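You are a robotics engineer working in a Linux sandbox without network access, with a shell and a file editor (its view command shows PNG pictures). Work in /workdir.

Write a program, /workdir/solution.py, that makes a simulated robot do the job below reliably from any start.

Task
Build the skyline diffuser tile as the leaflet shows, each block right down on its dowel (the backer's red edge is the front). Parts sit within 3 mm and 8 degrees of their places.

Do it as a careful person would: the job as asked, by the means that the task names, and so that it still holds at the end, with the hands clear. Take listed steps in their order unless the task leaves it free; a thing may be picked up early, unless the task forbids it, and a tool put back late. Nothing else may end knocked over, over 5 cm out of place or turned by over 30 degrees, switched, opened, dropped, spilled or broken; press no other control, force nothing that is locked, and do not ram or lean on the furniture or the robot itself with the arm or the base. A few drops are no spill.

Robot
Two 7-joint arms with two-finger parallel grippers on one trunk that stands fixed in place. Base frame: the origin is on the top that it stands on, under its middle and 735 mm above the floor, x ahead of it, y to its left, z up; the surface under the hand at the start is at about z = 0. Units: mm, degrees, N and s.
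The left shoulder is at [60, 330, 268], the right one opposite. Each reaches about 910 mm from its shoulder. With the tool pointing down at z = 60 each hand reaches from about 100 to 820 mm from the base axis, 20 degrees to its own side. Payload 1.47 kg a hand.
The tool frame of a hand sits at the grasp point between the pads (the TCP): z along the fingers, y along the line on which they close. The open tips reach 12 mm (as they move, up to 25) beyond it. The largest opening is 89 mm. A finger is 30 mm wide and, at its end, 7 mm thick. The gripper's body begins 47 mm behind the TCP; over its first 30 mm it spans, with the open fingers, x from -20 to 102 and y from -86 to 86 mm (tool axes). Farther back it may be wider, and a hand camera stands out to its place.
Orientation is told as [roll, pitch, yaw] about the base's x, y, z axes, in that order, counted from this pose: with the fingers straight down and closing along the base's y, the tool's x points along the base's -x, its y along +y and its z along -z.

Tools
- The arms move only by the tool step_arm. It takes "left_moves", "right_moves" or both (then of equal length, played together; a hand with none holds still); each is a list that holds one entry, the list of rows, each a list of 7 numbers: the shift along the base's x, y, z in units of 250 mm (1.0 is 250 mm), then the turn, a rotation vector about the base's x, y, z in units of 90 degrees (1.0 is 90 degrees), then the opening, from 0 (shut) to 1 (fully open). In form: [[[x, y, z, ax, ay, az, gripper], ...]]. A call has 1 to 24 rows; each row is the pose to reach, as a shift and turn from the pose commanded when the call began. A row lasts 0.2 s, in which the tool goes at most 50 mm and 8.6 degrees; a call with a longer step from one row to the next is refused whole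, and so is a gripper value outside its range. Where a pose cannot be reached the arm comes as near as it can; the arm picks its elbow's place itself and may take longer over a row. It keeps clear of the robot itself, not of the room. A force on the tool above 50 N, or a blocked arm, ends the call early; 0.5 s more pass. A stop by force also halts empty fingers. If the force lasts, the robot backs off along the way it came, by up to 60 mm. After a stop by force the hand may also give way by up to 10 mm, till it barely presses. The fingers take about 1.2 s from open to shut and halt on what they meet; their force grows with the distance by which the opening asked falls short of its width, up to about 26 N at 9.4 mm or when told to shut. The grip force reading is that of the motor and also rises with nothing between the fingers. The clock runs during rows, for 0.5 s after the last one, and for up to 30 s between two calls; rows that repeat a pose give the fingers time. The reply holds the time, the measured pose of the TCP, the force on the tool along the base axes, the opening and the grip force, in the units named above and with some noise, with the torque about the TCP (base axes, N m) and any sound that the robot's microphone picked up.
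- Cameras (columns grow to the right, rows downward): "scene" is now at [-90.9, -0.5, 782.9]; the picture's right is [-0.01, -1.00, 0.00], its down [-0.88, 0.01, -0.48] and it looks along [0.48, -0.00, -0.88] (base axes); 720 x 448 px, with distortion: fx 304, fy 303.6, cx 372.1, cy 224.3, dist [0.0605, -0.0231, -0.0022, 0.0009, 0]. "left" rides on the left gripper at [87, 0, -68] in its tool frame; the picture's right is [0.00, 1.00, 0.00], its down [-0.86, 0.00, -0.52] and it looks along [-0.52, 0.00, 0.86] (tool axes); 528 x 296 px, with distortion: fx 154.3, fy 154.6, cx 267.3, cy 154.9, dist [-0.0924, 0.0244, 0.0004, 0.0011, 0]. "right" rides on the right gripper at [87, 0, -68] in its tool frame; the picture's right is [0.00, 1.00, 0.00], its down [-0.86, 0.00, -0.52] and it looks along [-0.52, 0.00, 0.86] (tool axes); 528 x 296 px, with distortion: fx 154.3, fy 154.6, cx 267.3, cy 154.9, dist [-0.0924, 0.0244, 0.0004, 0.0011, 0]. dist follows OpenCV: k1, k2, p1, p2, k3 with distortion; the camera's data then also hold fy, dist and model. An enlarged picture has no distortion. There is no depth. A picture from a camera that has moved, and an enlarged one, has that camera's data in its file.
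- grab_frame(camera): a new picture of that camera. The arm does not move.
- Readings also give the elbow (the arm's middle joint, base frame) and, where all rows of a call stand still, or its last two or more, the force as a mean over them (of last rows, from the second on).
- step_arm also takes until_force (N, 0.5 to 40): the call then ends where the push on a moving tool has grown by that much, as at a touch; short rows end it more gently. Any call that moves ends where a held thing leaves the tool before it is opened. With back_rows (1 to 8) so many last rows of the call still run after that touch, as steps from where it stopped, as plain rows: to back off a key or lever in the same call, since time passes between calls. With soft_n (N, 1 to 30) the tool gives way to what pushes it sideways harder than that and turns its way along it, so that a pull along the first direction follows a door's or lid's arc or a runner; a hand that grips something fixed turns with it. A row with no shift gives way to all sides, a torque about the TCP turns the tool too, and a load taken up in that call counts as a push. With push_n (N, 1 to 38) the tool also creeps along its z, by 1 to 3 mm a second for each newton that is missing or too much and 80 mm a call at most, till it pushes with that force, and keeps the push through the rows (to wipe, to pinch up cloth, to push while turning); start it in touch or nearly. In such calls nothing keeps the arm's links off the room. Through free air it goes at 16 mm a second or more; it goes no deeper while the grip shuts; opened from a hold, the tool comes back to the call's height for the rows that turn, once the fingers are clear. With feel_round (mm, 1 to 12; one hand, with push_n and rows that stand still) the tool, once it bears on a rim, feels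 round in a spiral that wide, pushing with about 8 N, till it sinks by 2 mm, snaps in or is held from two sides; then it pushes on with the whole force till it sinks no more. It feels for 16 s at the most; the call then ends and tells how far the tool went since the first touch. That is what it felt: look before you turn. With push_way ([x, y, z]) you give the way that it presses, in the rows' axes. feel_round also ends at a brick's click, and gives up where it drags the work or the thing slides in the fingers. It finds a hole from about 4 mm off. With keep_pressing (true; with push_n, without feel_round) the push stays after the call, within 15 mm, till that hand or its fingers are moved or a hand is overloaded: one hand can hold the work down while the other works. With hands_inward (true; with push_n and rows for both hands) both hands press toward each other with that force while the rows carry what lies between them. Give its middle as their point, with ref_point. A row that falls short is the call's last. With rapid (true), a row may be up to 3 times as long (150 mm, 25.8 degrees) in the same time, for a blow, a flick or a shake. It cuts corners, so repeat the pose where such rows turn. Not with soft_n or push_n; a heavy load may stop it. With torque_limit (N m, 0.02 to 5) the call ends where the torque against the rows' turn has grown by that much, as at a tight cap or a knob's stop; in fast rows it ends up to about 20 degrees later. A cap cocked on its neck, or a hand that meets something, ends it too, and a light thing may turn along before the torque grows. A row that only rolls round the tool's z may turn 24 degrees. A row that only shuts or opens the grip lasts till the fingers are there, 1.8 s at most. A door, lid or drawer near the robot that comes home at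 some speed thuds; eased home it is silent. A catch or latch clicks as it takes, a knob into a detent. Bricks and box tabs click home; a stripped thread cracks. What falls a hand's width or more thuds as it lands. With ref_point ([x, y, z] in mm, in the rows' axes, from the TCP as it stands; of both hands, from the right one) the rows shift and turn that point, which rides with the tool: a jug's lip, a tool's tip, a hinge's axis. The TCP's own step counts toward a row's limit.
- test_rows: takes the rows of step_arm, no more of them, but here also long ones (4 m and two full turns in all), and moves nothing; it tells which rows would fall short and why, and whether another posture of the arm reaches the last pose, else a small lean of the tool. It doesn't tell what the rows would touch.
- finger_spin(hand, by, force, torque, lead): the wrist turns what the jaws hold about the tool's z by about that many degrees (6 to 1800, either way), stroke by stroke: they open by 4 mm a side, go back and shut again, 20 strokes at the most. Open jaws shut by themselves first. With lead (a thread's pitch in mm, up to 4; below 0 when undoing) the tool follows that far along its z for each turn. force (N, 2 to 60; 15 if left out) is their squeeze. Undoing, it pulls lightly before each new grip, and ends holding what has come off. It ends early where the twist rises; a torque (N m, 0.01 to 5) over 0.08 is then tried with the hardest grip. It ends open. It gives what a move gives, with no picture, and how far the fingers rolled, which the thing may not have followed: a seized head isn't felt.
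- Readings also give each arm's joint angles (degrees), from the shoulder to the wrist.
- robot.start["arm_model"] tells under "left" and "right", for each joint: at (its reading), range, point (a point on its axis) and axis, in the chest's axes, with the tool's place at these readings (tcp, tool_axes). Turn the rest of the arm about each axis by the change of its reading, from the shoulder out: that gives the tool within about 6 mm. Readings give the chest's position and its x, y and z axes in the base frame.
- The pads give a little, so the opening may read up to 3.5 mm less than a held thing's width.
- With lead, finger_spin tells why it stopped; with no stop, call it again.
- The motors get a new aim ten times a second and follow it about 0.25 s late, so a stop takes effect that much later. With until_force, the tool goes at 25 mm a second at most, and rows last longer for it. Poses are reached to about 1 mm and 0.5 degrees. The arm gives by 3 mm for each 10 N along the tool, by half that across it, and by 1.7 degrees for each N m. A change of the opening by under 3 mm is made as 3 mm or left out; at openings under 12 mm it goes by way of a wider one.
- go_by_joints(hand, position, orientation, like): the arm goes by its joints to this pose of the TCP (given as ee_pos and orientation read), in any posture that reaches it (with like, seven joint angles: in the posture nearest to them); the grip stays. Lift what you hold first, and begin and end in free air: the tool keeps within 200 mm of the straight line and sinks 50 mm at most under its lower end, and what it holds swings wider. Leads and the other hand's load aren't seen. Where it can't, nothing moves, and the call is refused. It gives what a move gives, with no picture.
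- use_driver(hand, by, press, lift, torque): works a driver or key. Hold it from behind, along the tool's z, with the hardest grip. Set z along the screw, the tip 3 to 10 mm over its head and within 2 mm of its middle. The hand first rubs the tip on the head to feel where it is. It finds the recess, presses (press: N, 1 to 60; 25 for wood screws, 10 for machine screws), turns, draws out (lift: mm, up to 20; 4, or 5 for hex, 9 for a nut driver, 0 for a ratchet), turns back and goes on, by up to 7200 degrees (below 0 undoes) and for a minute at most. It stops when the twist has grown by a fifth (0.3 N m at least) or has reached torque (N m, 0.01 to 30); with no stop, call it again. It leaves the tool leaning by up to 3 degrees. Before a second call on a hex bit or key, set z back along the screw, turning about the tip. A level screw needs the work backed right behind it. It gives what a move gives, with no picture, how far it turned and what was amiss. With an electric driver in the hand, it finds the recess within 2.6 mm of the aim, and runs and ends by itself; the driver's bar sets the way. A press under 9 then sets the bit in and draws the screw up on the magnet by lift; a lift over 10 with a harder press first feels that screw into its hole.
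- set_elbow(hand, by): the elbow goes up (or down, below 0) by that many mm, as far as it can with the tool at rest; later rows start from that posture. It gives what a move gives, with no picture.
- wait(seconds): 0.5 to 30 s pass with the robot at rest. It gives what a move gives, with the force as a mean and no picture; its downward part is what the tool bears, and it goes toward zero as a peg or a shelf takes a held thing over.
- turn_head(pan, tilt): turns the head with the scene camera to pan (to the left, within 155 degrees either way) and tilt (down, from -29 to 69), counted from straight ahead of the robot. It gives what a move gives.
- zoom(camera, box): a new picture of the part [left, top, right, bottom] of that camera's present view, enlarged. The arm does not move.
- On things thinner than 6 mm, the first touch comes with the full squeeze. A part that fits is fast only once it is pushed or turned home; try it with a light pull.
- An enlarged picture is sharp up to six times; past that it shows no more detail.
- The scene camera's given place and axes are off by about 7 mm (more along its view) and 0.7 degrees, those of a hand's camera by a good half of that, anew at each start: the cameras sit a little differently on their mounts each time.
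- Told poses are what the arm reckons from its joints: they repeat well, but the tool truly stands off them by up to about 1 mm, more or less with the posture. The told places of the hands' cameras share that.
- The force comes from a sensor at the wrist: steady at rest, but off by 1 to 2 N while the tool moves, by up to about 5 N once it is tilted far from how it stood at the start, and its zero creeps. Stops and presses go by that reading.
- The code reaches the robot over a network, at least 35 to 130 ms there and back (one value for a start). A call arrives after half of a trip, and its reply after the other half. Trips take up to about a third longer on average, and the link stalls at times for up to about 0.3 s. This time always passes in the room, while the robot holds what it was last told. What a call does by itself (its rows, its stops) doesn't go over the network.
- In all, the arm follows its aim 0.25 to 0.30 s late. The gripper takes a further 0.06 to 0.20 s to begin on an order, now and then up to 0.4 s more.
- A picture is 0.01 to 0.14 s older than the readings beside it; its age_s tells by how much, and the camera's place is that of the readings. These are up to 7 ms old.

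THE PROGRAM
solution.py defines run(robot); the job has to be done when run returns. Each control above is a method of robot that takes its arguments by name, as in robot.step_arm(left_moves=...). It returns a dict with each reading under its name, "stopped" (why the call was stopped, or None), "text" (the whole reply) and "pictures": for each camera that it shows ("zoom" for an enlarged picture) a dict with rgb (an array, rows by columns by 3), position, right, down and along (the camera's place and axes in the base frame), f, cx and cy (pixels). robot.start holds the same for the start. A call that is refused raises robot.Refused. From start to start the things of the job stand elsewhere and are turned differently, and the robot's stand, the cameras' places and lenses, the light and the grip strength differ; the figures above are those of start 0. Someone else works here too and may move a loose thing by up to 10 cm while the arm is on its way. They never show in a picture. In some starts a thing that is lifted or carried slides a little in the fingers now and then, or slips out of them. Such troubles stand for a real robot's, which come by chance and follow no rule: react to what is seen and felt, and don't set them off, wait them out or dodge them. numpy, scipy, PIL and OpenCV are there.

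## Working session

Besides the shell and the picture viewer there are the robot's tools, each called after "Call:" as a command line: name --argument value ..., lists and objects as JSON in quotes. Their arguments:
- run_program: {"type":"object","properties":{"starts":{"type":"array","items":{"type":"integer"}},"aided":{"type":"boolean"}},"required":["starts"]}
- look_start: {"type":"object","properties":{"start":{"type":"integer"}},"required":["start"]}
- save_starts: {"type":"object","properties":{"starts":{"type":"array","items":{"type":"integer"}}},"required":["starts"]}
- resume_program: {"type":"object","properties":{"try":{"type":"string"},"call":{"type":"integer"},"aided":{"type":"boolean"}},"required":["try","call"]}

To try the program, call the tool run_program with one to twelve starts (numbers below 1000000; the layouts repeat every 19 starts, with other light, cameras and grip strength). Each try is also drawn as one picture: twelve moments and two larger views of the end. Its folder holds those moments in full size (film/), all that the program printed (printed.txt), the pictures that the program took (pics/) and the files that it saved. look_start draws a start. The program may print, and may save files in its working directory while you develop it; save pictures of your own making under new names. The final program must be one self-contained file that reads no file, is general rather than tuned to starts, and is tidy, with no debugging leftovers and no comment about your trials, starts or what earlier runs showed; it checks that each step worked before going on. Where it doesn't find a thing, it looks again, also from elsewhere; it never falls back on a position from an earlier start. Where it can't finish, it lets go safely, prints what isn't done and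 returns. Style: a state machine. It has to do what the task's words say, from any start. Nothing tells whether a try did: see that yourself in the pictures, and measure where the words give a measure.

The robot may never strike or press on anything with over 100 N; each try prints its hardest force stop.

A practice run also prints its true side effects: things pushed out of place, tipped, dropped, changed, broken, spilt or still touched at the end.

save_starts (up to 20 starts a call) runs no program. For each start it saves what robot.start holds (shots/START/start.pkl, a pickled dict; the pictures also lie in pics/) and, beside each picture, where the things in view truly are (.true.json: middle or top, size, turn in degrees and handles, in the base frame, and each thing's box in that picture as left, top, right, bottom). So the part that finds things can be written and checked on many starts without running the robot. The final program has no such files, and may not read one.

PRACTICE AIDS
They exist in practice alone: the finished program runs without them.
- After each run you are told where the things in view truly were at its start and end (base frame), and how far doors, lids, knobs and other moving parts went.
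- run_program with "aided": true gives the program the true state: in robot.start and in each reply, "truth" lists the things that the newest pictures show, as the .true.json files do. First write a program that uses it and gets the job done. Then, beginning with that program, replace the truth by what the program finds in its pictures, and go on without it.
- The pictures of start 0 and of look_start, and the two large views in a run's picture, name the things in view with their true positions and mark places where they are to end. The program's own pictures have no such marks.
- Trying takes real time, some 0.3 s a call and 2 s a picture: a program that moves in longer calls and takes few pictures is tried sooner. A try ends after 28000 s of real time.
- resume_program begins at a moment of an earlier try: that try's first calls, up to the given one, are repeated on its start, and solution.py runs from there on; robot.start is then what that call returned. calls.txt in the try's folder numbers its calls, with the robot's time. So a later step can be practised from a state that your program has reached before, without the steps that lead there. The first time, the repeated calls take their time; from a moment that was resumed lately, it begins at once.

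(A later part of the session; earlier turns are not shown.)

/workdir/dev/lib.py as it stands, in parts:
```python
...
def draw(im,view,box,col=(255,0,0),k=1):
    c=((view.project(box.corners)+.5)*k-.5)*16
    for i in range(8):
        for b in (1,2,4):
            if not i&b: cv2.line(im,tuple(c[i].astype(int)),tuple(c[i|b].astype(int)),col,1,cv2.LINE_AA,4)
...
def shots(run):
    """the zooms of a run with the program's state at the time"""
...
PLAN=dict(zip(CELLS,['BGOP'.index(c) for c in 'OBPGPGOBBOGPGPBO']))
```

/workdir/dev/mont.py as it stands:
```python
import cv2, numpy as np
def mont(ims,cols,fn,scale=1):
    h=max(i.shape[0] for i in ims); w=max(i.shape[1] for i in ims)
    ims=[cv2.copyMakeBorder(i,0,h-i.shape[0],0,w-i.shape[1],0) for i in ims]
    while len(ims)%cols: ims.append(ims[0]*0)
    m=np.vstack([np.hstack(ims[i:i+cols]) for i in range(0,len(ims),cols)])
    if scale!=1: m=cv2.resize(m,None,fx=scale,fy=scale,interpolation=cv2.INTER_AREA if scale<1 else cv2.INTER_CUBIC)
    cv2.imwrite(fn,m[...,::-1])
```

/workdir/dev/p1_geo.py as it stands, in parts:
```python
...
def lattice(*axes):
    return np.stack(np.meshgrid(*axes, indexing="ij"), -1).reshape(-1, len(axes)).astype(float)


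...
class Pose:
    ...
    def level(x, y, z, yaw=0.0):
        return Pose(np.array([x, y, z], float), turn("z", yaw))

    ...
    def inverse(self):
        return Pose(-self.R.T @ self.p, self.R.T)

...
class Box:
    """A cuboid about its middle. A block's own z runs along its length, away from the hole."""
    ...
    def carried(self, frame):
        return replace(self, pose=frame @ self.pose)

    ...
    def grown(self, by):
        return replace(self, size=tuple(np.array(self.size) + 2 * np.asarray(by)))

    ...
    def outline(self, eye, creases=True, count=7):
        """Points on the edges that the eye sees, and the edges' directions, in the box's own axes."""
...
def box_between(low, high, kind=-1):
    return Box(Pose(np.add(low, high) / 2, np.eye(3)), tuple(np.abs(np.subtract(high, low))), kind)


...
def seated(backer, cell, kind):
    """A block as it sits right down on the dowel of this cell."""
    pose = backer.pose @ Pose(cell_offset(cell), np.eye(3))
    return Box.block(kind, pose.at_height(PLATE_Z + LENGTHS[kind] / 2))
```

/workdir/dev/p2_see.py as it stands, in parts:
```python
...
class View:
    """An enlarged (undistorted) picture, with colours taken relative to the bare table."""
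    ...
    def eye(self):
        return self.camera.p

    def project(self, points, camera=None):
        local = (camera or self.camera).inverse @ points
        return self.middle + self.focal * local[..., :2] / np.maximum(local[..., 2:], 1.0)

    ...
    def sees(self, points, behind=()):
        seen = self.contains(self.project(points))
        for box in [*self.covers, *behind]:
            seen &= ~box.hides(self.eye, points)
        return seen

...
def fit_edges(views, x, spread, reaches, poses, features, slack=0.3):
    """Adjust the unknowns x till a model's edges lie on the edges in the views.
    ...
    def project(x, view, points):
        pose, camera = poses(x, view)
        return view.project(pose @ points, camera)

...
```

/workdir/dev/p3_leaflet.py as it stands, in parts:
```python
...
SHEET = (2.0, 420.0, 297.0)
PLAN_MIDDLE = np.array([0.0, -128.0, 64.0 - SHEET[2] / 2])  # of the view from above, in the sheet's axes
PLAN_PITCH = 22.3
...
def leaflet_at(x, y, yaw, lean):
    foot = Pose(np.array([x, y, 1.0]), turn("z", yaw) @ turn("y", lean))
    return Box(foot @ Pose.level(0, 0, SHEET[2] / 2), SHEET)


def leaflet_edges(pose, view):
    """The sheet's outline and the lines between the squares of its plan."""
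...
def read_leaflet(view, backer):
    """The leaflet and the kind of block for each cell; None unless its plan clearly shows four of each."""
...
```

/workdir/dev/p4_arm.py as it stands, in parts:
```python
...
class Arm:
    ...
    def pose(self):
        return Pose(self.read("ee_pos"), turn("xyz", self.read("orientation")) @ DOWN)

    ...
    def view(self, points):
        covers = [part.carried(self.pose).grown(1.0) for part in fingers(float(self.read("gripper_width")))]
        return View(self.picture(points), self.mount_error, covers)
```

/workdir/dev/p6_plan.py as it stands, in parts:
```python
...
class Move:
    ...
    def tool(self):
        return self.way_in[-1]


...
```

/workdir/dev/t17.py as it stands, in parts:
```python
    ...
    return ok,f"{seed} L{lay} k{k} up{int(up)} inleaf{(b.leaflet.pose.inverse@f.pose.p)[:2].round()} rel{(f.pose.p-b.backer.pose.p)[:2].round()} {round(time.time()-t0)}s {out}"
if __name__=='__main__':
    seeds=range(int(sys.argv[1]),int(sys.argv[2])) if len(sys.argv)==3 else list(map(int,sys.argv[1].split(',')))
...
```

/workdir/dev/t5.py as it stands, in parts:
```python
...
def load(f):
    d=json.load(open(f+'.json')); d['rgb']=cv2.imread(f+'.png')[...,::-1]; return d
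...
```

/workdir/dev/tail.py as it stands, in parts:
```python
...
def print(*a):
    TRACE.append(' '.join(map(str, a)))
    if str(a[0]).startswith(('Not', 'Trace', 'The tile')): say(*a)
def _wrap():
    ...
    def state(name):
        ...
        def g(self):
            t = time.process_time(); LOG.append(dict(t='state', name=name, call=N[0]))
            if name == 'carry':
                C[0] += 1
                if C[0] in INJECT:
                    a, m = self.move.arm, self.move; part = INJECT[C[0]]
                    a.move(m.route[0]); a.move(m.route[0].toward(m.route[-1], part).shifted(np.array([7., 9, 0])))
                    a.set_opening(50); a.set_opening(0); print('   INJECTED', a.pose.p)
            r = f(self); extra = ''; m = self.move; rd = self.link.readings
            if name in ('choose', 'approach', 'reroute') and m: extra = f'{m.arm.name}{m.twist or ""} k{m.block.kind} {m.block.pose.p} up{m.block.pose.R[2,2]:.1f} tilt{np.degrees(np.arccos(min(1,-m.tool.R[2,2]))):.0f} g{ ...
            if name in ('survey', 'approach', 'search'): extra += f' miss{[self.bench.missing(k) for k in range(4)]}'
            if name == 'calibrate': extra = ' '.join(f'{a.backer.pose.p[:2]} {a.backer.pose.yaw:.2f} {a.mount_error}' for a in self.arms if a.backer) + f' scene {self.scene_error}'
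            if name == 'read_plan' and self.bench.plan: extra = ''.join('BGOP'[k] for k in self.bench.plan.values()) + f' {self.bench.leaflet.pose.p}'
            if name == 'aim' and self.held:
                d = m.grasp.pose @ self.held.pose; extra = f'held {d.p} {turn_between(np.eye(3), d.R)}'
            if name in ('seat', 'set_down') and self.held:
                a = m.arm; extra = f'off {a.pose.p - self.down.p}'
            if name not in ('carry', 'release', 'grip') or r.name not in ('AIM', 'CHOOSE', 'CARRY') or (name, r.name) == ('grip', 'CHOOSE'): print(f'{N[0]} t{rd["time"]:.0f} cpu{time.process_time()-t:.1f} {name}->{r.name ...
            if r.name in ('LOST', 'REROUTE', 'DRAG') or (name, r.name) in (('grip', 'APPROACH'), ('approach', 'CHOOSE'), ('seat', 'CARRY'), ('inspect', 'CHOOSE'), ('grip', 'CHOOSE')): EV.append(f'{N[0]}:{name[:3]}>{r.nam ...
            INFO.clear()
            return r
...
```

```bash
cd /workdir/dev; python3 - <<'E'
from lib import *
S=[s for s in shots('024_start210') if 560<=s.call<=578]
ims=[]
for s in S:
    print(s.call,s.cam,s.tool.p,s.tool.yaw)
for s in S:
    if s.view().eye[1]>250:
        im=s.pic['rgb'][...,::-1].copy(); im=np.clip(255*(im/255.)**0.6,0,255).astype(np.uint8)
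        v=s.view(); L=s.leaflet; foot=Pose.level(*(L.pose@[0,0,-148.5])[:2],0,L.pose.yaw)
        draw(im,v,box_between((0,-215,0),(170,215,6)).carried(foot),(0,0,255))
        ims.append(cv2.resize(im,(900,int(900*im.shape[0]/im.shape[1]))))
mont([i[...,::-1] for i in ims[:4]],2,'/tmp/a.png')
E
```

```text
560 left [483.5 269.6 300. ] 134.9
562 left [522.9  86.2 300.6] -115.10000000000002
564 left [575.4 282.8 299.8] 84.9
566 left [462.9 188.7 299.8] 175.0
568 left [557.4  76.7 299.7] -95.1
570 left [575.5 282.8 300.1] 85.20000000000002
572 left [463.7 188.5 300. ] 175.1
574 left [557.7  76.2 300.4] -95.0
576 left [539.8 280.1 300. ] 105.00000000000001
578 left [466.5 153.1 299.9] -165.00000000000003
```

View /tmp/a.png

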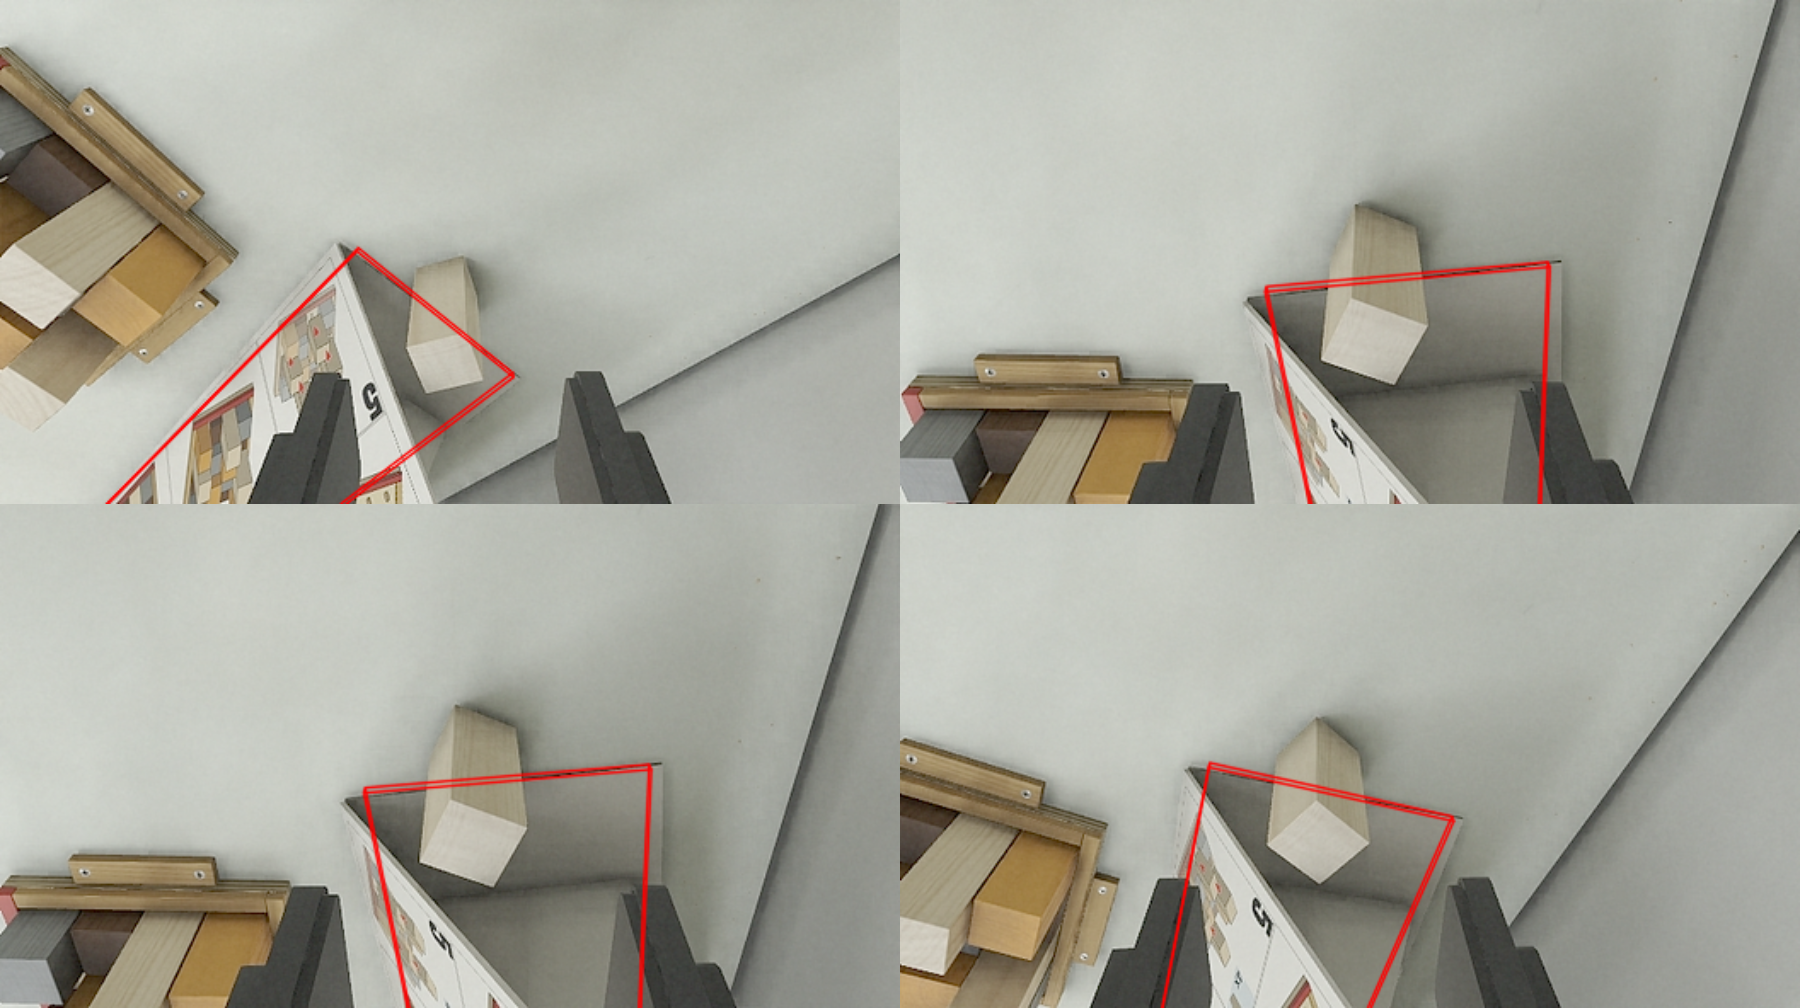

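```bash
cd /workdir/dev; cat > v20.py <<'E'
from lib import *
import sys
ims=[]
for run in sys.argv[1:]:
    best=None
    for s in shots(run):
        if s.cam=='scene' or not s.leaflet: continue
        v=s.view(); L=s.leaflet; foot=Pose.level(*(L.pose@[0,0,-148.5])[:2],0,L.pose.yaw)
        for sg in (1,-1):
            c=foot@[0,210*sg,0]; pts=foot@lattice((-35,25),210*sg+np.array([-35,25]),[0])
            if v.sees(pts).all() and (foot.inverse@v.eye)[0]<-20:
                d=np.linalg.norm(v.eye-c)
                if not best or d<best[0]: best=(d,s,v,foot,sg)
    if not best: continue
    d,s,v,foot,sg=best
    xs=np.arange(-40,40,.25); G=foot@np.stack(np.broadcast_arrays(-xs[:,None],210*sg-xs[None,:],0*xs[:,None]),-1).reshape(-1,3)
    uv=v.project(G).reshape(len(xs),len(xs),2).astype(np.float32)
    im=cv2.remap(s.pic['rgb'],uv[...,0],uv[...,1],cv2.INTER_CUBIC); im=np.clip((im.astype(float)-im.mean())*2.5+140,0,255).astype(np.uint8)
    for k in range(0,320,40): cv2.line(im,(k,156),(k,164),(0,0,255)); cv2.line(im,(156,k),(164,k),(0,0,255))
    cv2.circle(im,(160,160),3,(255,0,0),-1); cv2.putText(im,f'{run[-3:]} {"L" if sg>0 else "R"}',(5,15),0,.5,(255,0,0)); ims.append(im)
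mont(ims,5,'/tmp/a.png')
E
python3 v20.py $(ls ../runs | grep -E "^02[034]_" | head -23) 2>&1 | tail -3
```

```text
(no output)
```

View /tmp/a.png

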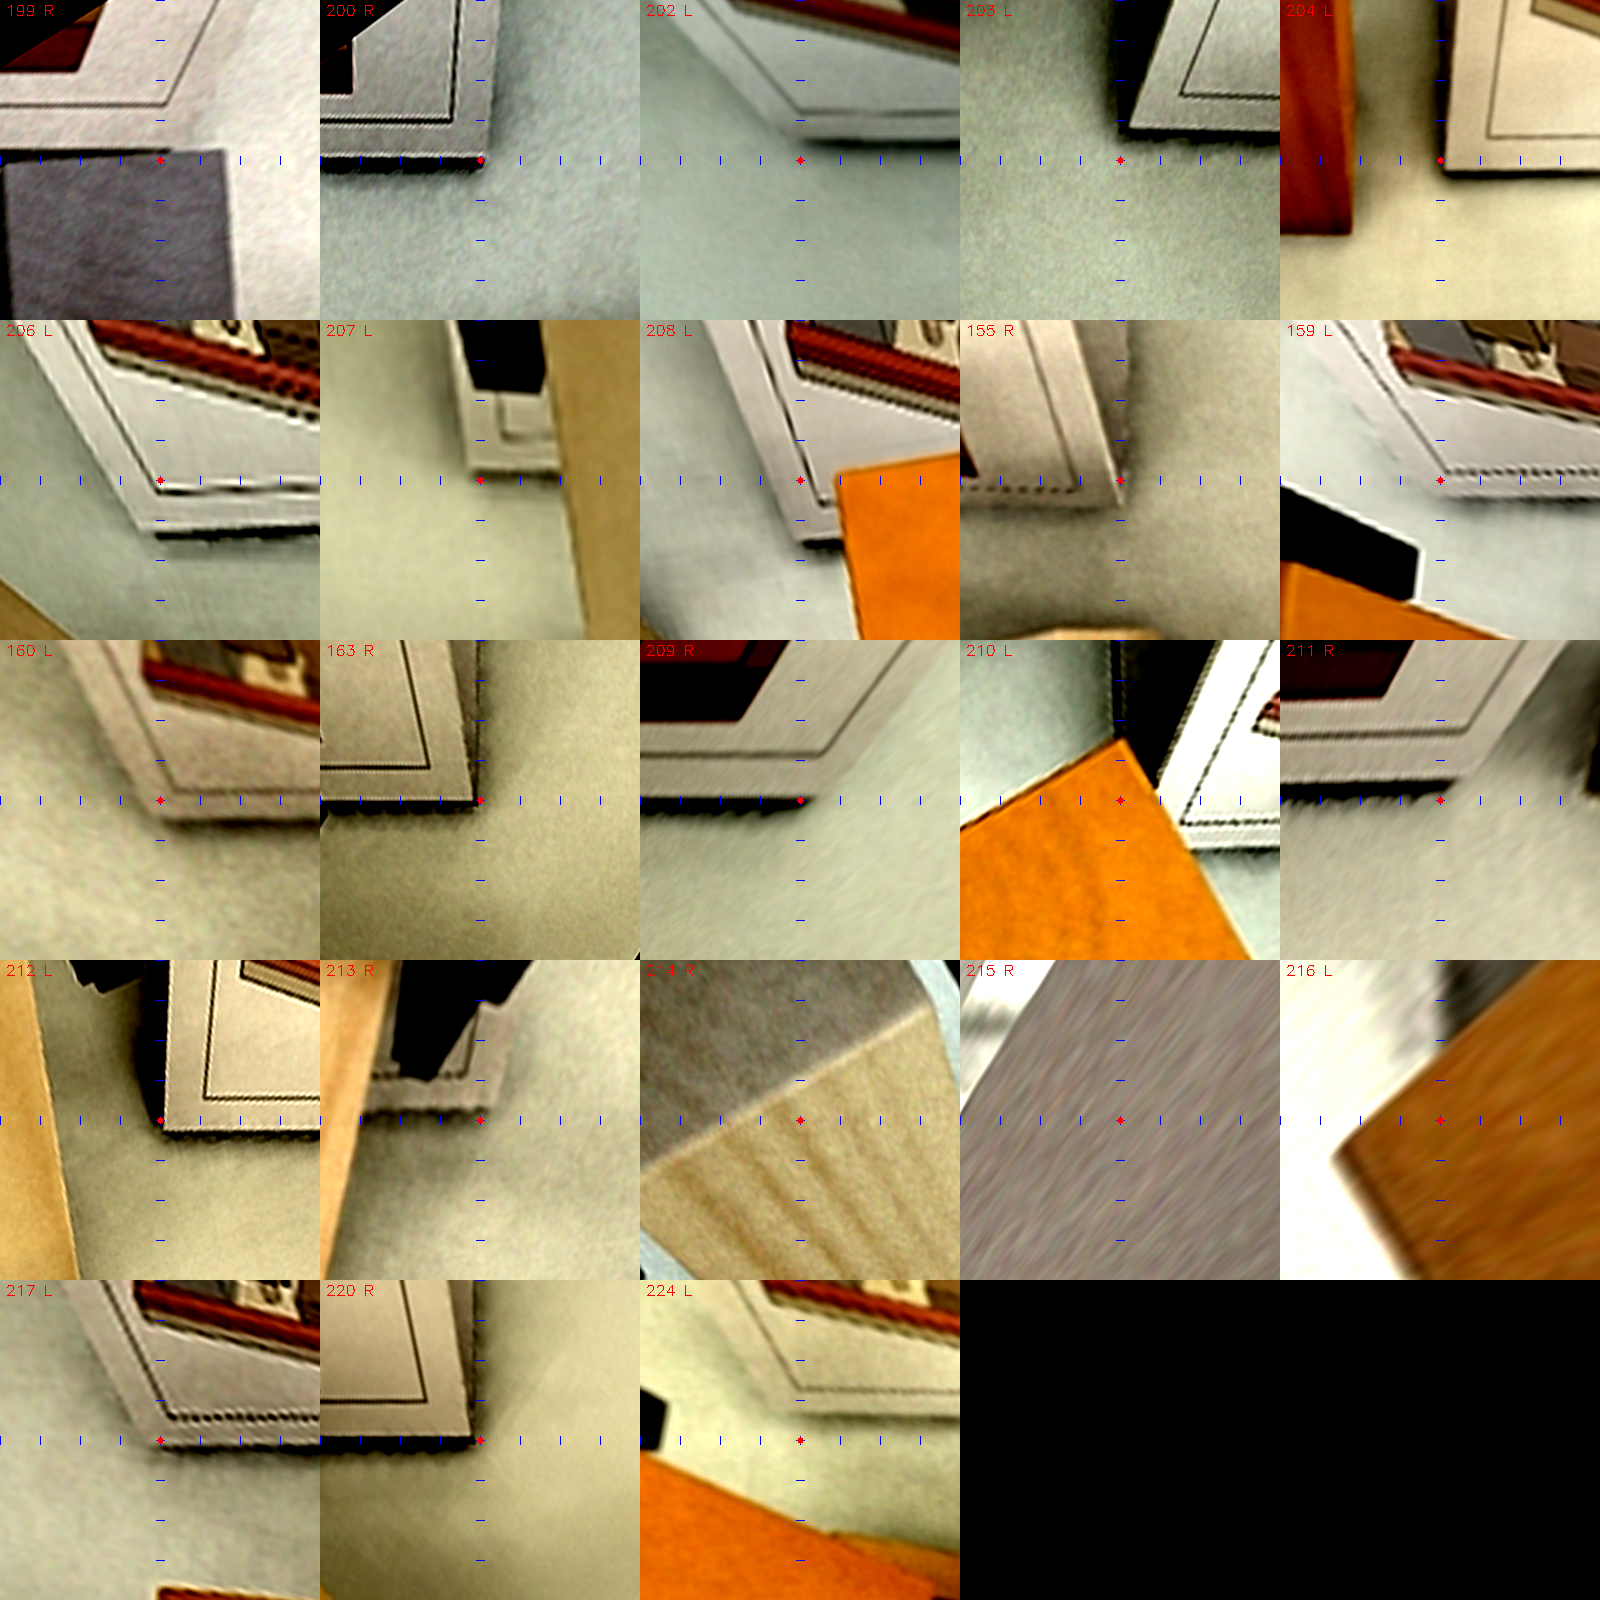

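```bash
cd /workdir/dev; sed -n 1,246p p1_geo.py
```

```text
"""Build the skyline diffuser tile: set sixteen blocks on the backer's dowels as the leaflet shows.

The state machine is the class Job at the end. It finds the backer, reads the leaflet's plan and then sets
the blocks in the leaflet's order, the shortest first. Bench holds what the pictures have shown of the table,
and Planner chooses the hand, the grip and the way for each move.

Units are mm, degrees and N. Places are in the robot's base frame unless a name says otherwise.
"""
import collections
import enum
import functools
import itertools
from dataclasses import dataclass, replace

import cv2
import numpy as np
from scipy.ndimage import gaussian_filter1d
from scipy.spatial.transform import Rotation

# The kit. A block's kind is its index here, which is also the order of the leaflet's steps.
KINDS = ("brown one-inch", "grey two-inch", "orange three-inch", "pale four-inch")
BROWN, GREY, ORANGE, PALE = range(4)
LENGTHS = (25.4, 50.8, 76.2, 101.6)
SIDE, EDGE_RADIUS = 38.1, 0.8
PITCH = 39.3
BACKER_SIZE = (180.0, 180.0, 20.0)
PLATE_Z, DOWEL_TOP_Z, DOWEL_RADIUS = 12.0, 26.0, 4.0
CELLS = list(itertools.product(range(4), range(4)))  # (row from the back, column from the left)

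UP = np.array([0.0, 0.0, 1.0])


# ---------------------------------------------------------------- geometry

def turn(axis, degrees):
    return Rotation.from_euler(axis, degrees, degrees=True).as_matrix()


def turn_by(rotation_vector):
    return cv2.Rodrigues(np.radians(np.asarray(rotation_vector, float)))[0]


def turn_between(start, end):
    """The rotation vector, in the base frame, that takes the axes `start` to `end`."""
    return np.degrees(cv2.Rodrigues(end @ start.T)[0].ravel())


def wrap(angle, period=360.0):
    return (angle + period / 2) % period - period / 2


def unit(vectors):
    return vectors / np.maximum(np.linalg.norm(vectors, axis=-1, keepdims=True), 1e-9)


def lattice(*axes):
    return np.stack(np.meshgrid(*axes, indexing="ij"), -1).reshape(-1, len(axes)).astype(float)


@dataclass(frozen=True, eq=False)
class Pose:
    p: np.ndarray
    R: np.ndarray

    @staticmethod
    def level(x, y, z, yaw=0.0):
        return Pose(np.array([x, y, z], float), turn("z", yaw))

    def __matmul__(self, other):
        if isinstance(other, Pose):
            return Pose(self.p + self.R @ other.p, self.R @ other.R)
        return np.asarray(other, float) @ self.R.T + self.p

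    @property
    def inverse(self):
        return Pose(-self.R.T @ self.p, self.R.T)

    @property
    def yaw(self):
        return np.degrees(np.arctan2(self.R[1, 0], self.R[0, 0]))

    def shifted(self, by):
        return Pose(self.p + by, self.R)

    def at_height(self, z):
        return self.shifted(UP * (z - self.p[2]))

    def nudged(self, change):
        """This pose after a shift and a rotation vector, both in its own axes."""
        return self @ Pose(np.asarray(change[:3], float), turn_by(change[3:]))

    def toward(self, other, part):
        return Pose(self.p + part * (other.p - self.p), turn_by(part * turn_between(self.R, other.R)) @ self.R)


def along(poses, mm, degrees):
    """Poses on the straight lines through the given ones, after the first, at most so far apart."""
    between = []
    for start, end in zip(poses, poses[1:]):
        shift, angle = np.linalg.norm(end.p - start.p), np.linalg.norm(turn_between(start.R, end.R))
        steps = int(max(shift / mm, angle / degrees)) + 1
        between += [start.toward(end, (n + 1) / steps) for n in range(steps)]
    return between


@dataclass(frozen=True, eq=False)
class Box:
    """A cuboid about its middle. A block's own z runs along its length, away from the hole."""
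    pose: Pose
    size: tuple
    kind: int = -1

    @staticmethod
    def block(kind, pose):
        return Box(pose, (SIDE, SIDE, LENGTHS[kind]), kind)

    @property
    def half(self):
        return np.array(self.size) / 2

    def corners(self):
        return self.pose @ (lattice((-1, 1), (-1, 1), (-1, 1)) * self.half)

    def bounds(self):
        return self.corners.min(0), self.corners.max(0)

    @property
    def bottom(self):
        return self.bounds[0][2]

    @property
    def top(self):
        return self.bounds[1][2]

    @property
    def upright(self):
        return self.pose.R[2, 2] > 0.99

    def carried(self, frame):
        return replace(self, pose=frame @ self.pose)

    def nudged(self, *change):
        return replace(self, pose=self.pose.nudged(change))

    def grown(self, by):
        return replace(self, size=tuple(np.array(self.size) + 2 * np.asarray(by)))

    def distance(self, points):
        """Of each point from the surface; below zero inside."""
        out = np.abs(self.pose.inverse @ points) - self.half
        return np.linalg.norm(np.maximum(out, 0), axis=-1) + np.minimum(out.max(-1), 0)

    def skin(self, spacing):
        """Points all over the surface."""
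        points = lattice(*[np.linspace(-h, h, int(np.ceil(2 * h / spacing)) + 1) for h in self.half])
        return self.pose @ points[(np.abs(points) > self.half - 1e-6).any(1)]

    def entry(self, eye, points):
        """Where the line from the eye to each point enters the box, as a part of its length; else infinity."""
        start = self.pose.inverse @ eye
        way = self.pose.inverse @ points - start + 1e-9
        a, b = (-self.half - start) / way, (self.half - start) / way
        enters, leaves = np.minimum(a, b).max(-1), np.maximum(a, b).min(-1)
        return np.where((enters < leaves) & (leaves > 0), enters, np.inf)

    def hides(self, eye, points):
        return self.entry(eye, points) < 1

    def outline(self, eye, creases=True, count=7):
        """Points on the edges that the eye sees, and the edges' directions, in the box's own axes."""
        eye = self.pose.inverse @ eye
        radius = EDGE_RADIUS if self.kind >= 0 else 0.0
        points, ways = [], []
        for axis, i, j in ((0, 1, 2), (1, 0, 2), (2, 0, 1)):
            for signs in np.array([(-1, -1), (-1, 1), (1, -1), (1, 1)]):
                corner = signs * self.half[[i, j]]
                sight = signs * (eye[[i, j]] - corner)
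                faces = (sight > 0).sum()
                if faces == 1 or (faces == 2 and creases):
                    outward = unit(np.abs(sight[::-1]) if faces == 1 else np.ones(2))
                    edge = np.zeros((count, 3))
                    edge[:, axis] = np.linspace(-0.8, 0.8, count) * self.half[axis]
                    edge[:, [i, j]] = corner - radius * signs * (1 - outward)
                    points.append(edge)
                    ways.append(np.tile(np.eye(3)[axis], (count, 1)))
        return np.vstack(points), np.vstack(ways)

    def faces(self, eye):
        """Points on the faces that are turned to the eye, in the base frame."""
        eye = self.pose.inverse @ eye
        spots = lattice((-0.6, 0, 0.6), (-0.6, 0, 0.6))
        seen = [np.insert(spots, axis, np.sign(eye[axis]), axis=1) for axis in range(3)
                if abs(eye[axis]) - self.half[axis] > 0.15 * np.linalg.norm(eye)]
        return self.pose @ (np.vstack(seen) * self.half)


class Pillar(Box):
    """A round column that just fills its box."""

    def distance(self, points):
        local = self.pose.inverse @ points
        return np.maximum(np.linalg.norm(local[..., :2], axis=-1) - self.half[0], np.abs(local[..., 2]) - self.half[2])


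def box_between(low, high, kind=-1):
    return Box(Pose(np.add(low, high) / 2, np.eye(3)), tuple(np.abs(np.subtract(high, low))), kind)


TABLE = box_between((-500, -1500, -100), (1500, 1500, 0))


def apart(a, b):
    """The level distance between the middles of two boxes."""
    return np.linalg.norm((a.pose.p - b.pose.p)[:2])


def overlap(a, b):
    return a.distance(b.pose.p) < 60 and a.distance(b.grown(-4).skin(15)).min() < 0


def area_round(point, reach):
    """An area of the table, as (least x, most x, least y, most y)."""
    return point[0] - reach, point[0] + reach, point[1] - reach, point[1] + reach


def area_corners(area, height):
    return lattice(area[:2], area[2:], (0, height))


def inside(area, box):
    return area[0] < box.pose.p[0] < area[1] and area[2] < box.pose.p[1] < area[3]


def cell_offset(cell):
    """A dowel's place in the backer's axes, whose x points away from the red edge."""
    return np.array([1.5 - cell[0], 1.5 - cell[1], 0.0]) * PITCH


def seated(backer, cell, kind):
    """A block as it sits right down on the dowel of this cell."""
    pose = backer.pose @ Pose(cell_offset(cell), np.eye(3))
    return Box.block(kind, pose.at_height(PLATE_Z + LENGTHS[kind] / 2))
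```

```bash
cd /workdir/dev; sed -n 1,150p p2_see.py
```

```text
# ---------------------------------------------------------------- pictures

def camera_pose(picture):
    return Pose(np.array(picture["position"], float),
                np.column_stack([picture["right"], picture["down"], picture["along"]]))


def read_pixels(image, pixels):
    flat = np.clip(pixels, -1, 4000).reshape(-1, 2).astype(np.float32)
    parts = [cv2.remap(image, part[:, None], None, cv2.INTER_LINEAR, borderMode=cv2.BORDER_REPLICATE)
             for part in np.array_split(flat, len(flat) // 30000 + 1) if len(part)]
    return np.concatenate(parts or [image[:0, :1]]).reshape(pixels.shape[:-1] + image.shape[2:])


def opponent(rgb):
    """Brightness, red against green, green against blue."""
    red, green, blue = np.moveaxis(rgb, -1, 0)
    return np.stack([(red + green + blue) / 3, red - green, green - blue], -1)


def kind_colours(hue):
    light, red, yellow = np.moveaxis(hue, -1, 0)
    return np.stack([(red > 0.14) & (yellow < 0.42) & (light < -0.55) & (red < 0.65),
                     (np.abs(red) < 0.075) & (yellow < 0.06) & (light < -0.24) & (light > -1.6),
                     (red > 0.18) & (yellow > 0.42),
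                     (red > 0.015) & (red < 0.2) & (yellow > -0.01) & (yellow < 0.45) & (light > -1.0)], -1)


class View:
    """An enlarged (undistorted) picture, with colours taken relative to the bare table."""

    def __init__(self, picture, mount_error=np.zeros(6), covers=()):
        self.told = camera_pose(picture)
        self.camera = self.told.nudged(mount_error)
        self.focal = picture["f"]
        self.middle = np.array([picture["cx"], picture["cy"]])
        self.covers = list(covers)
        rgb = picture["rgb"].astype(np.float32)
        self.size = np.array(rgb.shape[1::-1])
        rgb = (rgb + 2) / (self.table_colour(rgb) + 2)
        self.tone = opponent(rgb) * np.float32([1.0, 1.8, 1.3])
        self.hue = opponent(np.log(cv2.GaussianBlur(rgb, (0, 0), 1.5)))

    def table_colour(self, rgb):
        pixels = self.project(lattice(np.arange(60, 470, 6), np.arange(-460, 460, 6), [0]))
        colours = read_pixels(cv2.blur(rgb, (3, 3)), pixels[self.contains(pixels)])
        colours = colours if len(colours) > 100 else rgb[::4, ::4].reshape(-1, 3)
        for channel, keep in ((colours[:, 1], 65), (colours[:, 1] / (colours[:, 0] + 1), 60)):
            colours = np.where((channel >= np.nanpercentile(channel, 100 - keep))[:, None], colours, np.nan)
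        return np.nan_to_num(np.nanmedian(colours, 0), nan=128).astype(np.float32)

    @property
    def eye(self):
        return self.camera.p

    def project(self, points, camera=None):
        local = (camera or self.camera).inverse @ points
        return self.middle + self.focal * local[..., :2] / np.maximum(local[..., 2:], 1.0)

    def rays(self, pixels):
        return unit(np.insert((pixels - self.middle) / self.focal, 2, 1.0, axis=-1)) @ self.camera.R.T

    def onto_level(self, pixels, z):
        rays = self.rays(pixels)
        return self.eye + rays * (z - self.eye[2]) / rays[..., 2:]

    def contains(self, pixels, margin=3):
        return ((pixels >= margin) & (pixels < self.size - margin)).all(-1)

    def sees(self, points, behind=()):
        seen = self.contains(self.project(points))
        for box in [*self.covers, *behind]:
            seen &= ~box.hides(self.eye, points)
        return seen

    def pixels_per_mm(self, point):
        return self.focal / np.linalg.norm(point - self.eye)

    def nearest_edges(self, pixels, normals, reach):
        """How far along its normal the clearest edge lies from each pixel, and its contrast."""
        steps = np.arange(-np.ceil(reach) - 4, np.ceil(reach) + 4.1, 0.5)
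        line = pixels[:, None] + normals[:, None] * steps[:, None]
        along = normals[:, None, ::-1] * [1, -1]
        profile = read_pixels(self.tone, np.stack([line + k * along for k in range(-3, 4)])).mean(0)
        contrast = 7 * np.linalg.norm(gaussian_filter1d(profile, 2.2, axis=1, order=1), axis=2)
        left, here, right = contrast[:, :-2], contrast[:, 1:-1], contrast[:, 2:]
        steps = steps[1:-1]
        peaks = (here >= left) & (here >= right) & (np.abs(steps) <= reach + 0.5)
        merit = peaks * np.sqrt(here) * np.exp(-0.7 * (steps / reach) ** 2)
        best = np.arange(len(pixels)), merit.argmax(1)
        fine = 0.25 * (right - left)[best] / np.maximum((2 * here - left - right)[best], 1e-6)
        return steps[best[1]] + np.clip(fine, -0.25, 0.25), (here * peaks)[best]

    def colours(self, points):
        """For each point and each kind of block, whether the picture has that kind's colour there."""
        return kind_colours(read_pixels(self.hue, self.project(points)))

    def red_bars(self):
        """The pixels of each patch of the backer's red, the largest first."""
        red = (self.hue[..., 1] > 0.55) & (self.hue[..., 2] < 0.35)
        _, labels, stats, _ = cv2.connectedComponentsWithStats(red.astype(np.uint8))
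        order = [n for n in np.argsort(-stats[:, 4]) if n > 0 and stats[n, 4] > 40]
        return [np.argwhere(labels == n)[:, ::-1].astype(float) for n in order[:12]]


CLEAR_EDGE = 0.03


def fit_edges(views, x, spread, reaches, poses, features, slack=0.3):
    """Adjust the unknowns x till a model's edges lie on the edges in the views.

    poses(x, view) gives the model's and the camera's pose; features(pose, view) gives points on the
    visible edges and their directions. spread is how far x may be off; reaches and slack are in mm.
    Returns x and the share of the edges that the pictures bear out.
    """
    first, x, spread = np.array(x, float), np.array(x, float), np.array(spread, float)
    support = 0.0

    def project(x, view, points):
        pose, camera = poses(x, view)
        return view.project(pose @ points, camera)

    def misses(x):
        return np.concatenate([((project(x, view, points) - edge) * normals).sum(1) / scale
                               for view, points, edge, normals, scale in found])

    for reach in reaches:
        found, contrasts, blur = [], [], []
        for view in views:
            pose = poses(x, view)[0]
            points, ways = features(pose, view)
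            if not len(points):
                continue
            pixels, scale = project(x, view, points), view.pixels_per_mm(pose.p)
            normals = unit(project(x, view, points + ways) - pixels)[:, ::-1] * [1, -1]
            offsets, contrast = view.nearest_edges(pixels, normals, max(reach * scale, 1.5))
            found.append((view, points, pixels + normals * offsets[:, None], normals, scale))
            contrasts.append(contrast)
            blur.append(np.full(len(points), max(slack, 0.5 / scale)))
        if not found:
            return x, 0.0
        contrast, blur = np.concatenate(contrasts), np.concatenate(blur)
        slopes = np.column_stack([(misses(x + step) - misses(x)) / 0.01 for step in 0.01 * np.eye(len(x))])
        for _ in range(4):
            miss = misses(x)
            weights = np.minimum(contrast / (2 * CLEAR_EDGE), 1) ** 2 / (blur ** 2 + (reach / 5) ** 2 + miss ** 2)
            x = x - np.linalg.solve(slopes.T @ (weights[:, None] * slopes) + np.diag(spread ** -2),
                                    slopes.T @ (weights * miss) + (x - first) / spread ** 2)
        support = np.mean((np.abs(misses(x)) < 2.2 * blur) & (contrast > CLEAR_EDGE))
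    return x, support
```

```bash
cd /workdir/dev; cat > v21.py <<'E'
from lib import *
import sys, multiprocessing as mp
def params(L):
    foot=L.pose@[0,0,-148.5]; return np.array([foot[0],foot[1],L.pose.yaw,np.degrees(np.arcsin(-L.pose.R[2,0]))])
def edges2(pose,view):
    points,ways=leaflet_edges(pose,view)
    p,w=Box(pose,(0.1,SHEET[1]-2*INS,SHEET[2]-2*INS)).outline(view.eye,creases=False,count=12)
    seen=view.sees(pose@p)&(w[:,0]==0)
    return np.vstack([points,p[seen]]),np.vstack([ways,w[seen]])
INS=10
def one(run):
    fn=f'/tmp/ref_{run}.pkl'
    if not os.path.exists(fn):
        S=shots(run); first=[s for s in S if s.state=='read_plan'][-1]; L=[s for s in S if s.leaflet][0].leaflet
        pts=L.pose@lattice([0],np.linspace(-210,210,8),np.linspace(-148,148,5))
        H=[s for s in S if s.cam!='scene' and s.state in('approach','inspect')]
        V=[]
        for s in H:
            v=s.view(); v.covers=v.covers+[b.grown(3) for b in s.loose]+[seated(s.backer,c,PLAN[c]).grown(2) for c in s.placed]
            if (L.pose.inverse@v.eye)[0]<-80: V.append((v.sees(pts).sum(),v))
        V=[v for n,v in sorted(V,key=lambda e:-e[0])[:6]]
        fits=[fit_edges(V,params(L)+[dx,0,0,0],(10,10,4,5),(6,4,3,2,1),lambda x,view:(leaflet_at(*x).pose,view.camera),edges2,slack=.7) for dx in(0,-10,6)]
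        ref,sup=max(fits,key=lambda f:f[1]); pickle.dump((ref,sup,first.pic,first.err,first.backer,first.cam),open(fn,'wb'))
    ref,sup,pic,err,backer,cam=pickle.load(open(fn,'rb'))
    v=View(pic,err); r=read_leaflet(v,backer)
    def e(L): 
        d=(leaflet_at(*ref).pose.inverse@L.pose)@lattice([0],(-210,210),(-148,148))-lattice([0],(-210,210),(-148,148)); return d[:,0].round(),d[:,1].mean().round()
    return f'{run[-3:]} {cam[0]} lean{ref[3]:.1f} s{sup:.2f} '+(f'{e(r[0])[0]} {e(r[0])[1]}' if r else 'NONE'), (np.abs(e(r[0])[0]).max() if r else 99)
if __name__=='__main__':
    runs=[r for r in sorted(os.listdir('../runs')) if r[:3] in('017','018','019','020','023','024') and os.path.exists(f'../runs/{r}/log.pkl')]
    with mp.Pool(2) as p: res=p.map(one,runs,1)
    for s,m in res:
        if m>int(sys.argv[1]): print(s)
    print(len(res),np.percentile([m for s,m in res],[50,75,90,100]))
E
export OMP_NUM_THREADS=1 OPENBLAS_NUM_THREADS=1; time python3 v21.py -1
```

```text
t11 s lean29.3 s0.76 [ 0. -7.  2. -5.] -1.0
rt3 s lean30.4 s0.73 [ 8. -3.  6. -5.] 0.0
rt5 s lean28.1 s0.68 [ 6. 30.  8. 32.] -2.0
rt8 s lean28.2 s0.68 [ 1. -2.  3. -0.] -2.0
114 s lean28.9 s0.68 [ 1. -7.  5. -2.] -1.0
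115 s lean30.4 s0.64 [ 2. 14. 11. 23.] -2.0
116 s lean29.0 s0.76 [ 1. -5.  3. -3.] 1.0
117 s lean30.7 s0.65 [ 2. 12. -1.  9.] -0.0
118 s lean29.5 s0.63 [ 5. 26. 10. 30.] -1.0
119 s lean27.6 s0.62 [ 6. 30.  8. 32.] -2.0
120 s lean30.1 s0.68 [ 2. 11. -2.  7.] 1.0
121 s lean29.9 s0.78 [  3. -10.   3. -10.] -1.0
122 s lean29.8 s0.66 [ 3. -8.  2. -9.] -1.0
123 s lean29.1 s0.62 [ 3. -3.  1. -5.] -0.0
124 s lean28.7 s0.60 [ 4. -4.  2. -6.] 0.0
125 s lean27.9 s0.62 [1. 1. 1. 1.] 0.0
126 l lean29.7 s0.68 [ 0. -4. -0. -5.] 1.0
127 s lean28.9 s0.64 [ 1. 20. -3. 16.] -0.0
128 s lean29.3 s0.78 [ 2. -9.  4. -7.] -1.0
129 s lean29.0 s0.70 [-0. 16. -2. 14.] -2.0
130 s lean28.8 s0.65 [-1. 23.  3. 27.] -3.0
131 s lean34.0 s0.81 [  3.  -7.  -4. -15.] 0.0
132 s lean29.6 s0.76 [  8.  -9.   7. -10.] 1.0
133 s lean30.2 s0.68 [ 3. 12. -4.  6.] -1.0
199 s lean29.2 s0.55 [ 1. -3.  2. -1.] 1.0
200 s lean29.9 s0.62 [ 2. -9.  4. -7.] -1.0
202 r lean28.9 s0.77 [-1.  5. -2.  4.] 3.0
203 s lean28.8 s0.70 [ 2. 20. -3. 14.] 0.0
204 s lean29.4 s0.70 [ 1. -8.  3. -6.] -0.0
206 s lean32.5 s0.61 [8. 8. 8. 8.] -2.0
207 s lean29.0 s0.85 [ 2. 15.  0. 13.] -1.0
208 s lean27.8 s0.65 [ 2. 39. 13. 50.] -3.0
155 s lean31.1 s0.54 [ 2.  8. -3.  4.] 2.0
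159 s lean28.5 s0.65 [ 4. -2.  3. -3.] 1.0
160 s lean29.6 s0.76 [ 2. -8.  5. -5.] 0.0
163 s lean27.8 s0.67 [ 2. -0.  0. -2.] 1.0
209 s lean29.0 s0.68 [ 3. -6.  2. -6.] -0.0
210 s lean31.5 s0.52 [6. 6. 8. 8.] -2.0
211 s lean29.5 s0.62 [ 1. 12.  2. 13.] -1.0
212 s lean28.9 s0.76 [ 2. -1.  4.  0.] 0.0
213 s lean28.0 s0.69 [5. 3. 5. 3.] -0.0
214 s lean27.9 s0.62 [-1. 21.  1. 23.] -3.0
215 s lean22.9 s0.79 [-6. 22. -2. 26.] -2.0
216 s lean29.0 s0.76 [ 1. -8.  5. -3.] -1.0
217 s lean27.9 s0.58 [ 1. -2.  3.  0.] -1.0
220 s lean28.8 s0.83 [ 1. -3.  4. -0.] -2.0
224 s lean28.3 s0.78 [ 1. 18. -4. 14.] -2.0
47 [ 8.  15.5 26.4 50. ]
real	0m46.246s
user	1m21.737s
sys	0m4.066s
```

```bash
cd /workdir/dev; cat > v22.py <<'E'
from lib import *
import sys
ims=[]
for run in sys.argv[1:]:
    ref,sup,pic,err,backer,cam=pickle.load(open(f'/tmp/ref_{run}.pkl','rb')); L=leaflet_at(*ref); v=View(pic,err)
    ys,zs=np.arange(235,-235,-.6),np.arange(170,-170,-.6)
    G=L.pose@np.stack(np.broadcast_arrays(0*zs[:,None],ys[None,:],zs[:,None]),-1).reshape(-1,3)
    uv=v.project(G).reshape(len(zs),len(ys),2).astype(np.float32); im=cv2.remap(pic['rgb'],uv[...,0],uv[...,1],cv2.INTER_CUBIC)
    for y,z in itertools.product((210,-210),(148.5,-148.5)):
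        for k in (0,10): cv2.circle(im,(int((235-y+k*np.sign(y))/.6),int((170-z+k*np.sign(z))/.6)),2,(255,0,0),-1)
    for a,b in itertools.product(range(-2,3),repeat=2): cv2.circle(im,(int((235-PLAN_MIDDLE[1]-a*PLAN_PITCH)/.6),int((170-PLAN_MIDDLE[2]-b*PLAN_PITCH)/.6)),2,(0,255,255),-1)
    ims.append(im)
mont(ims,2,'/tmp/a.png')
E
python3 v22.py 020_start202 020_start207 024_start220 024_start214
```

```text
(no output)
```

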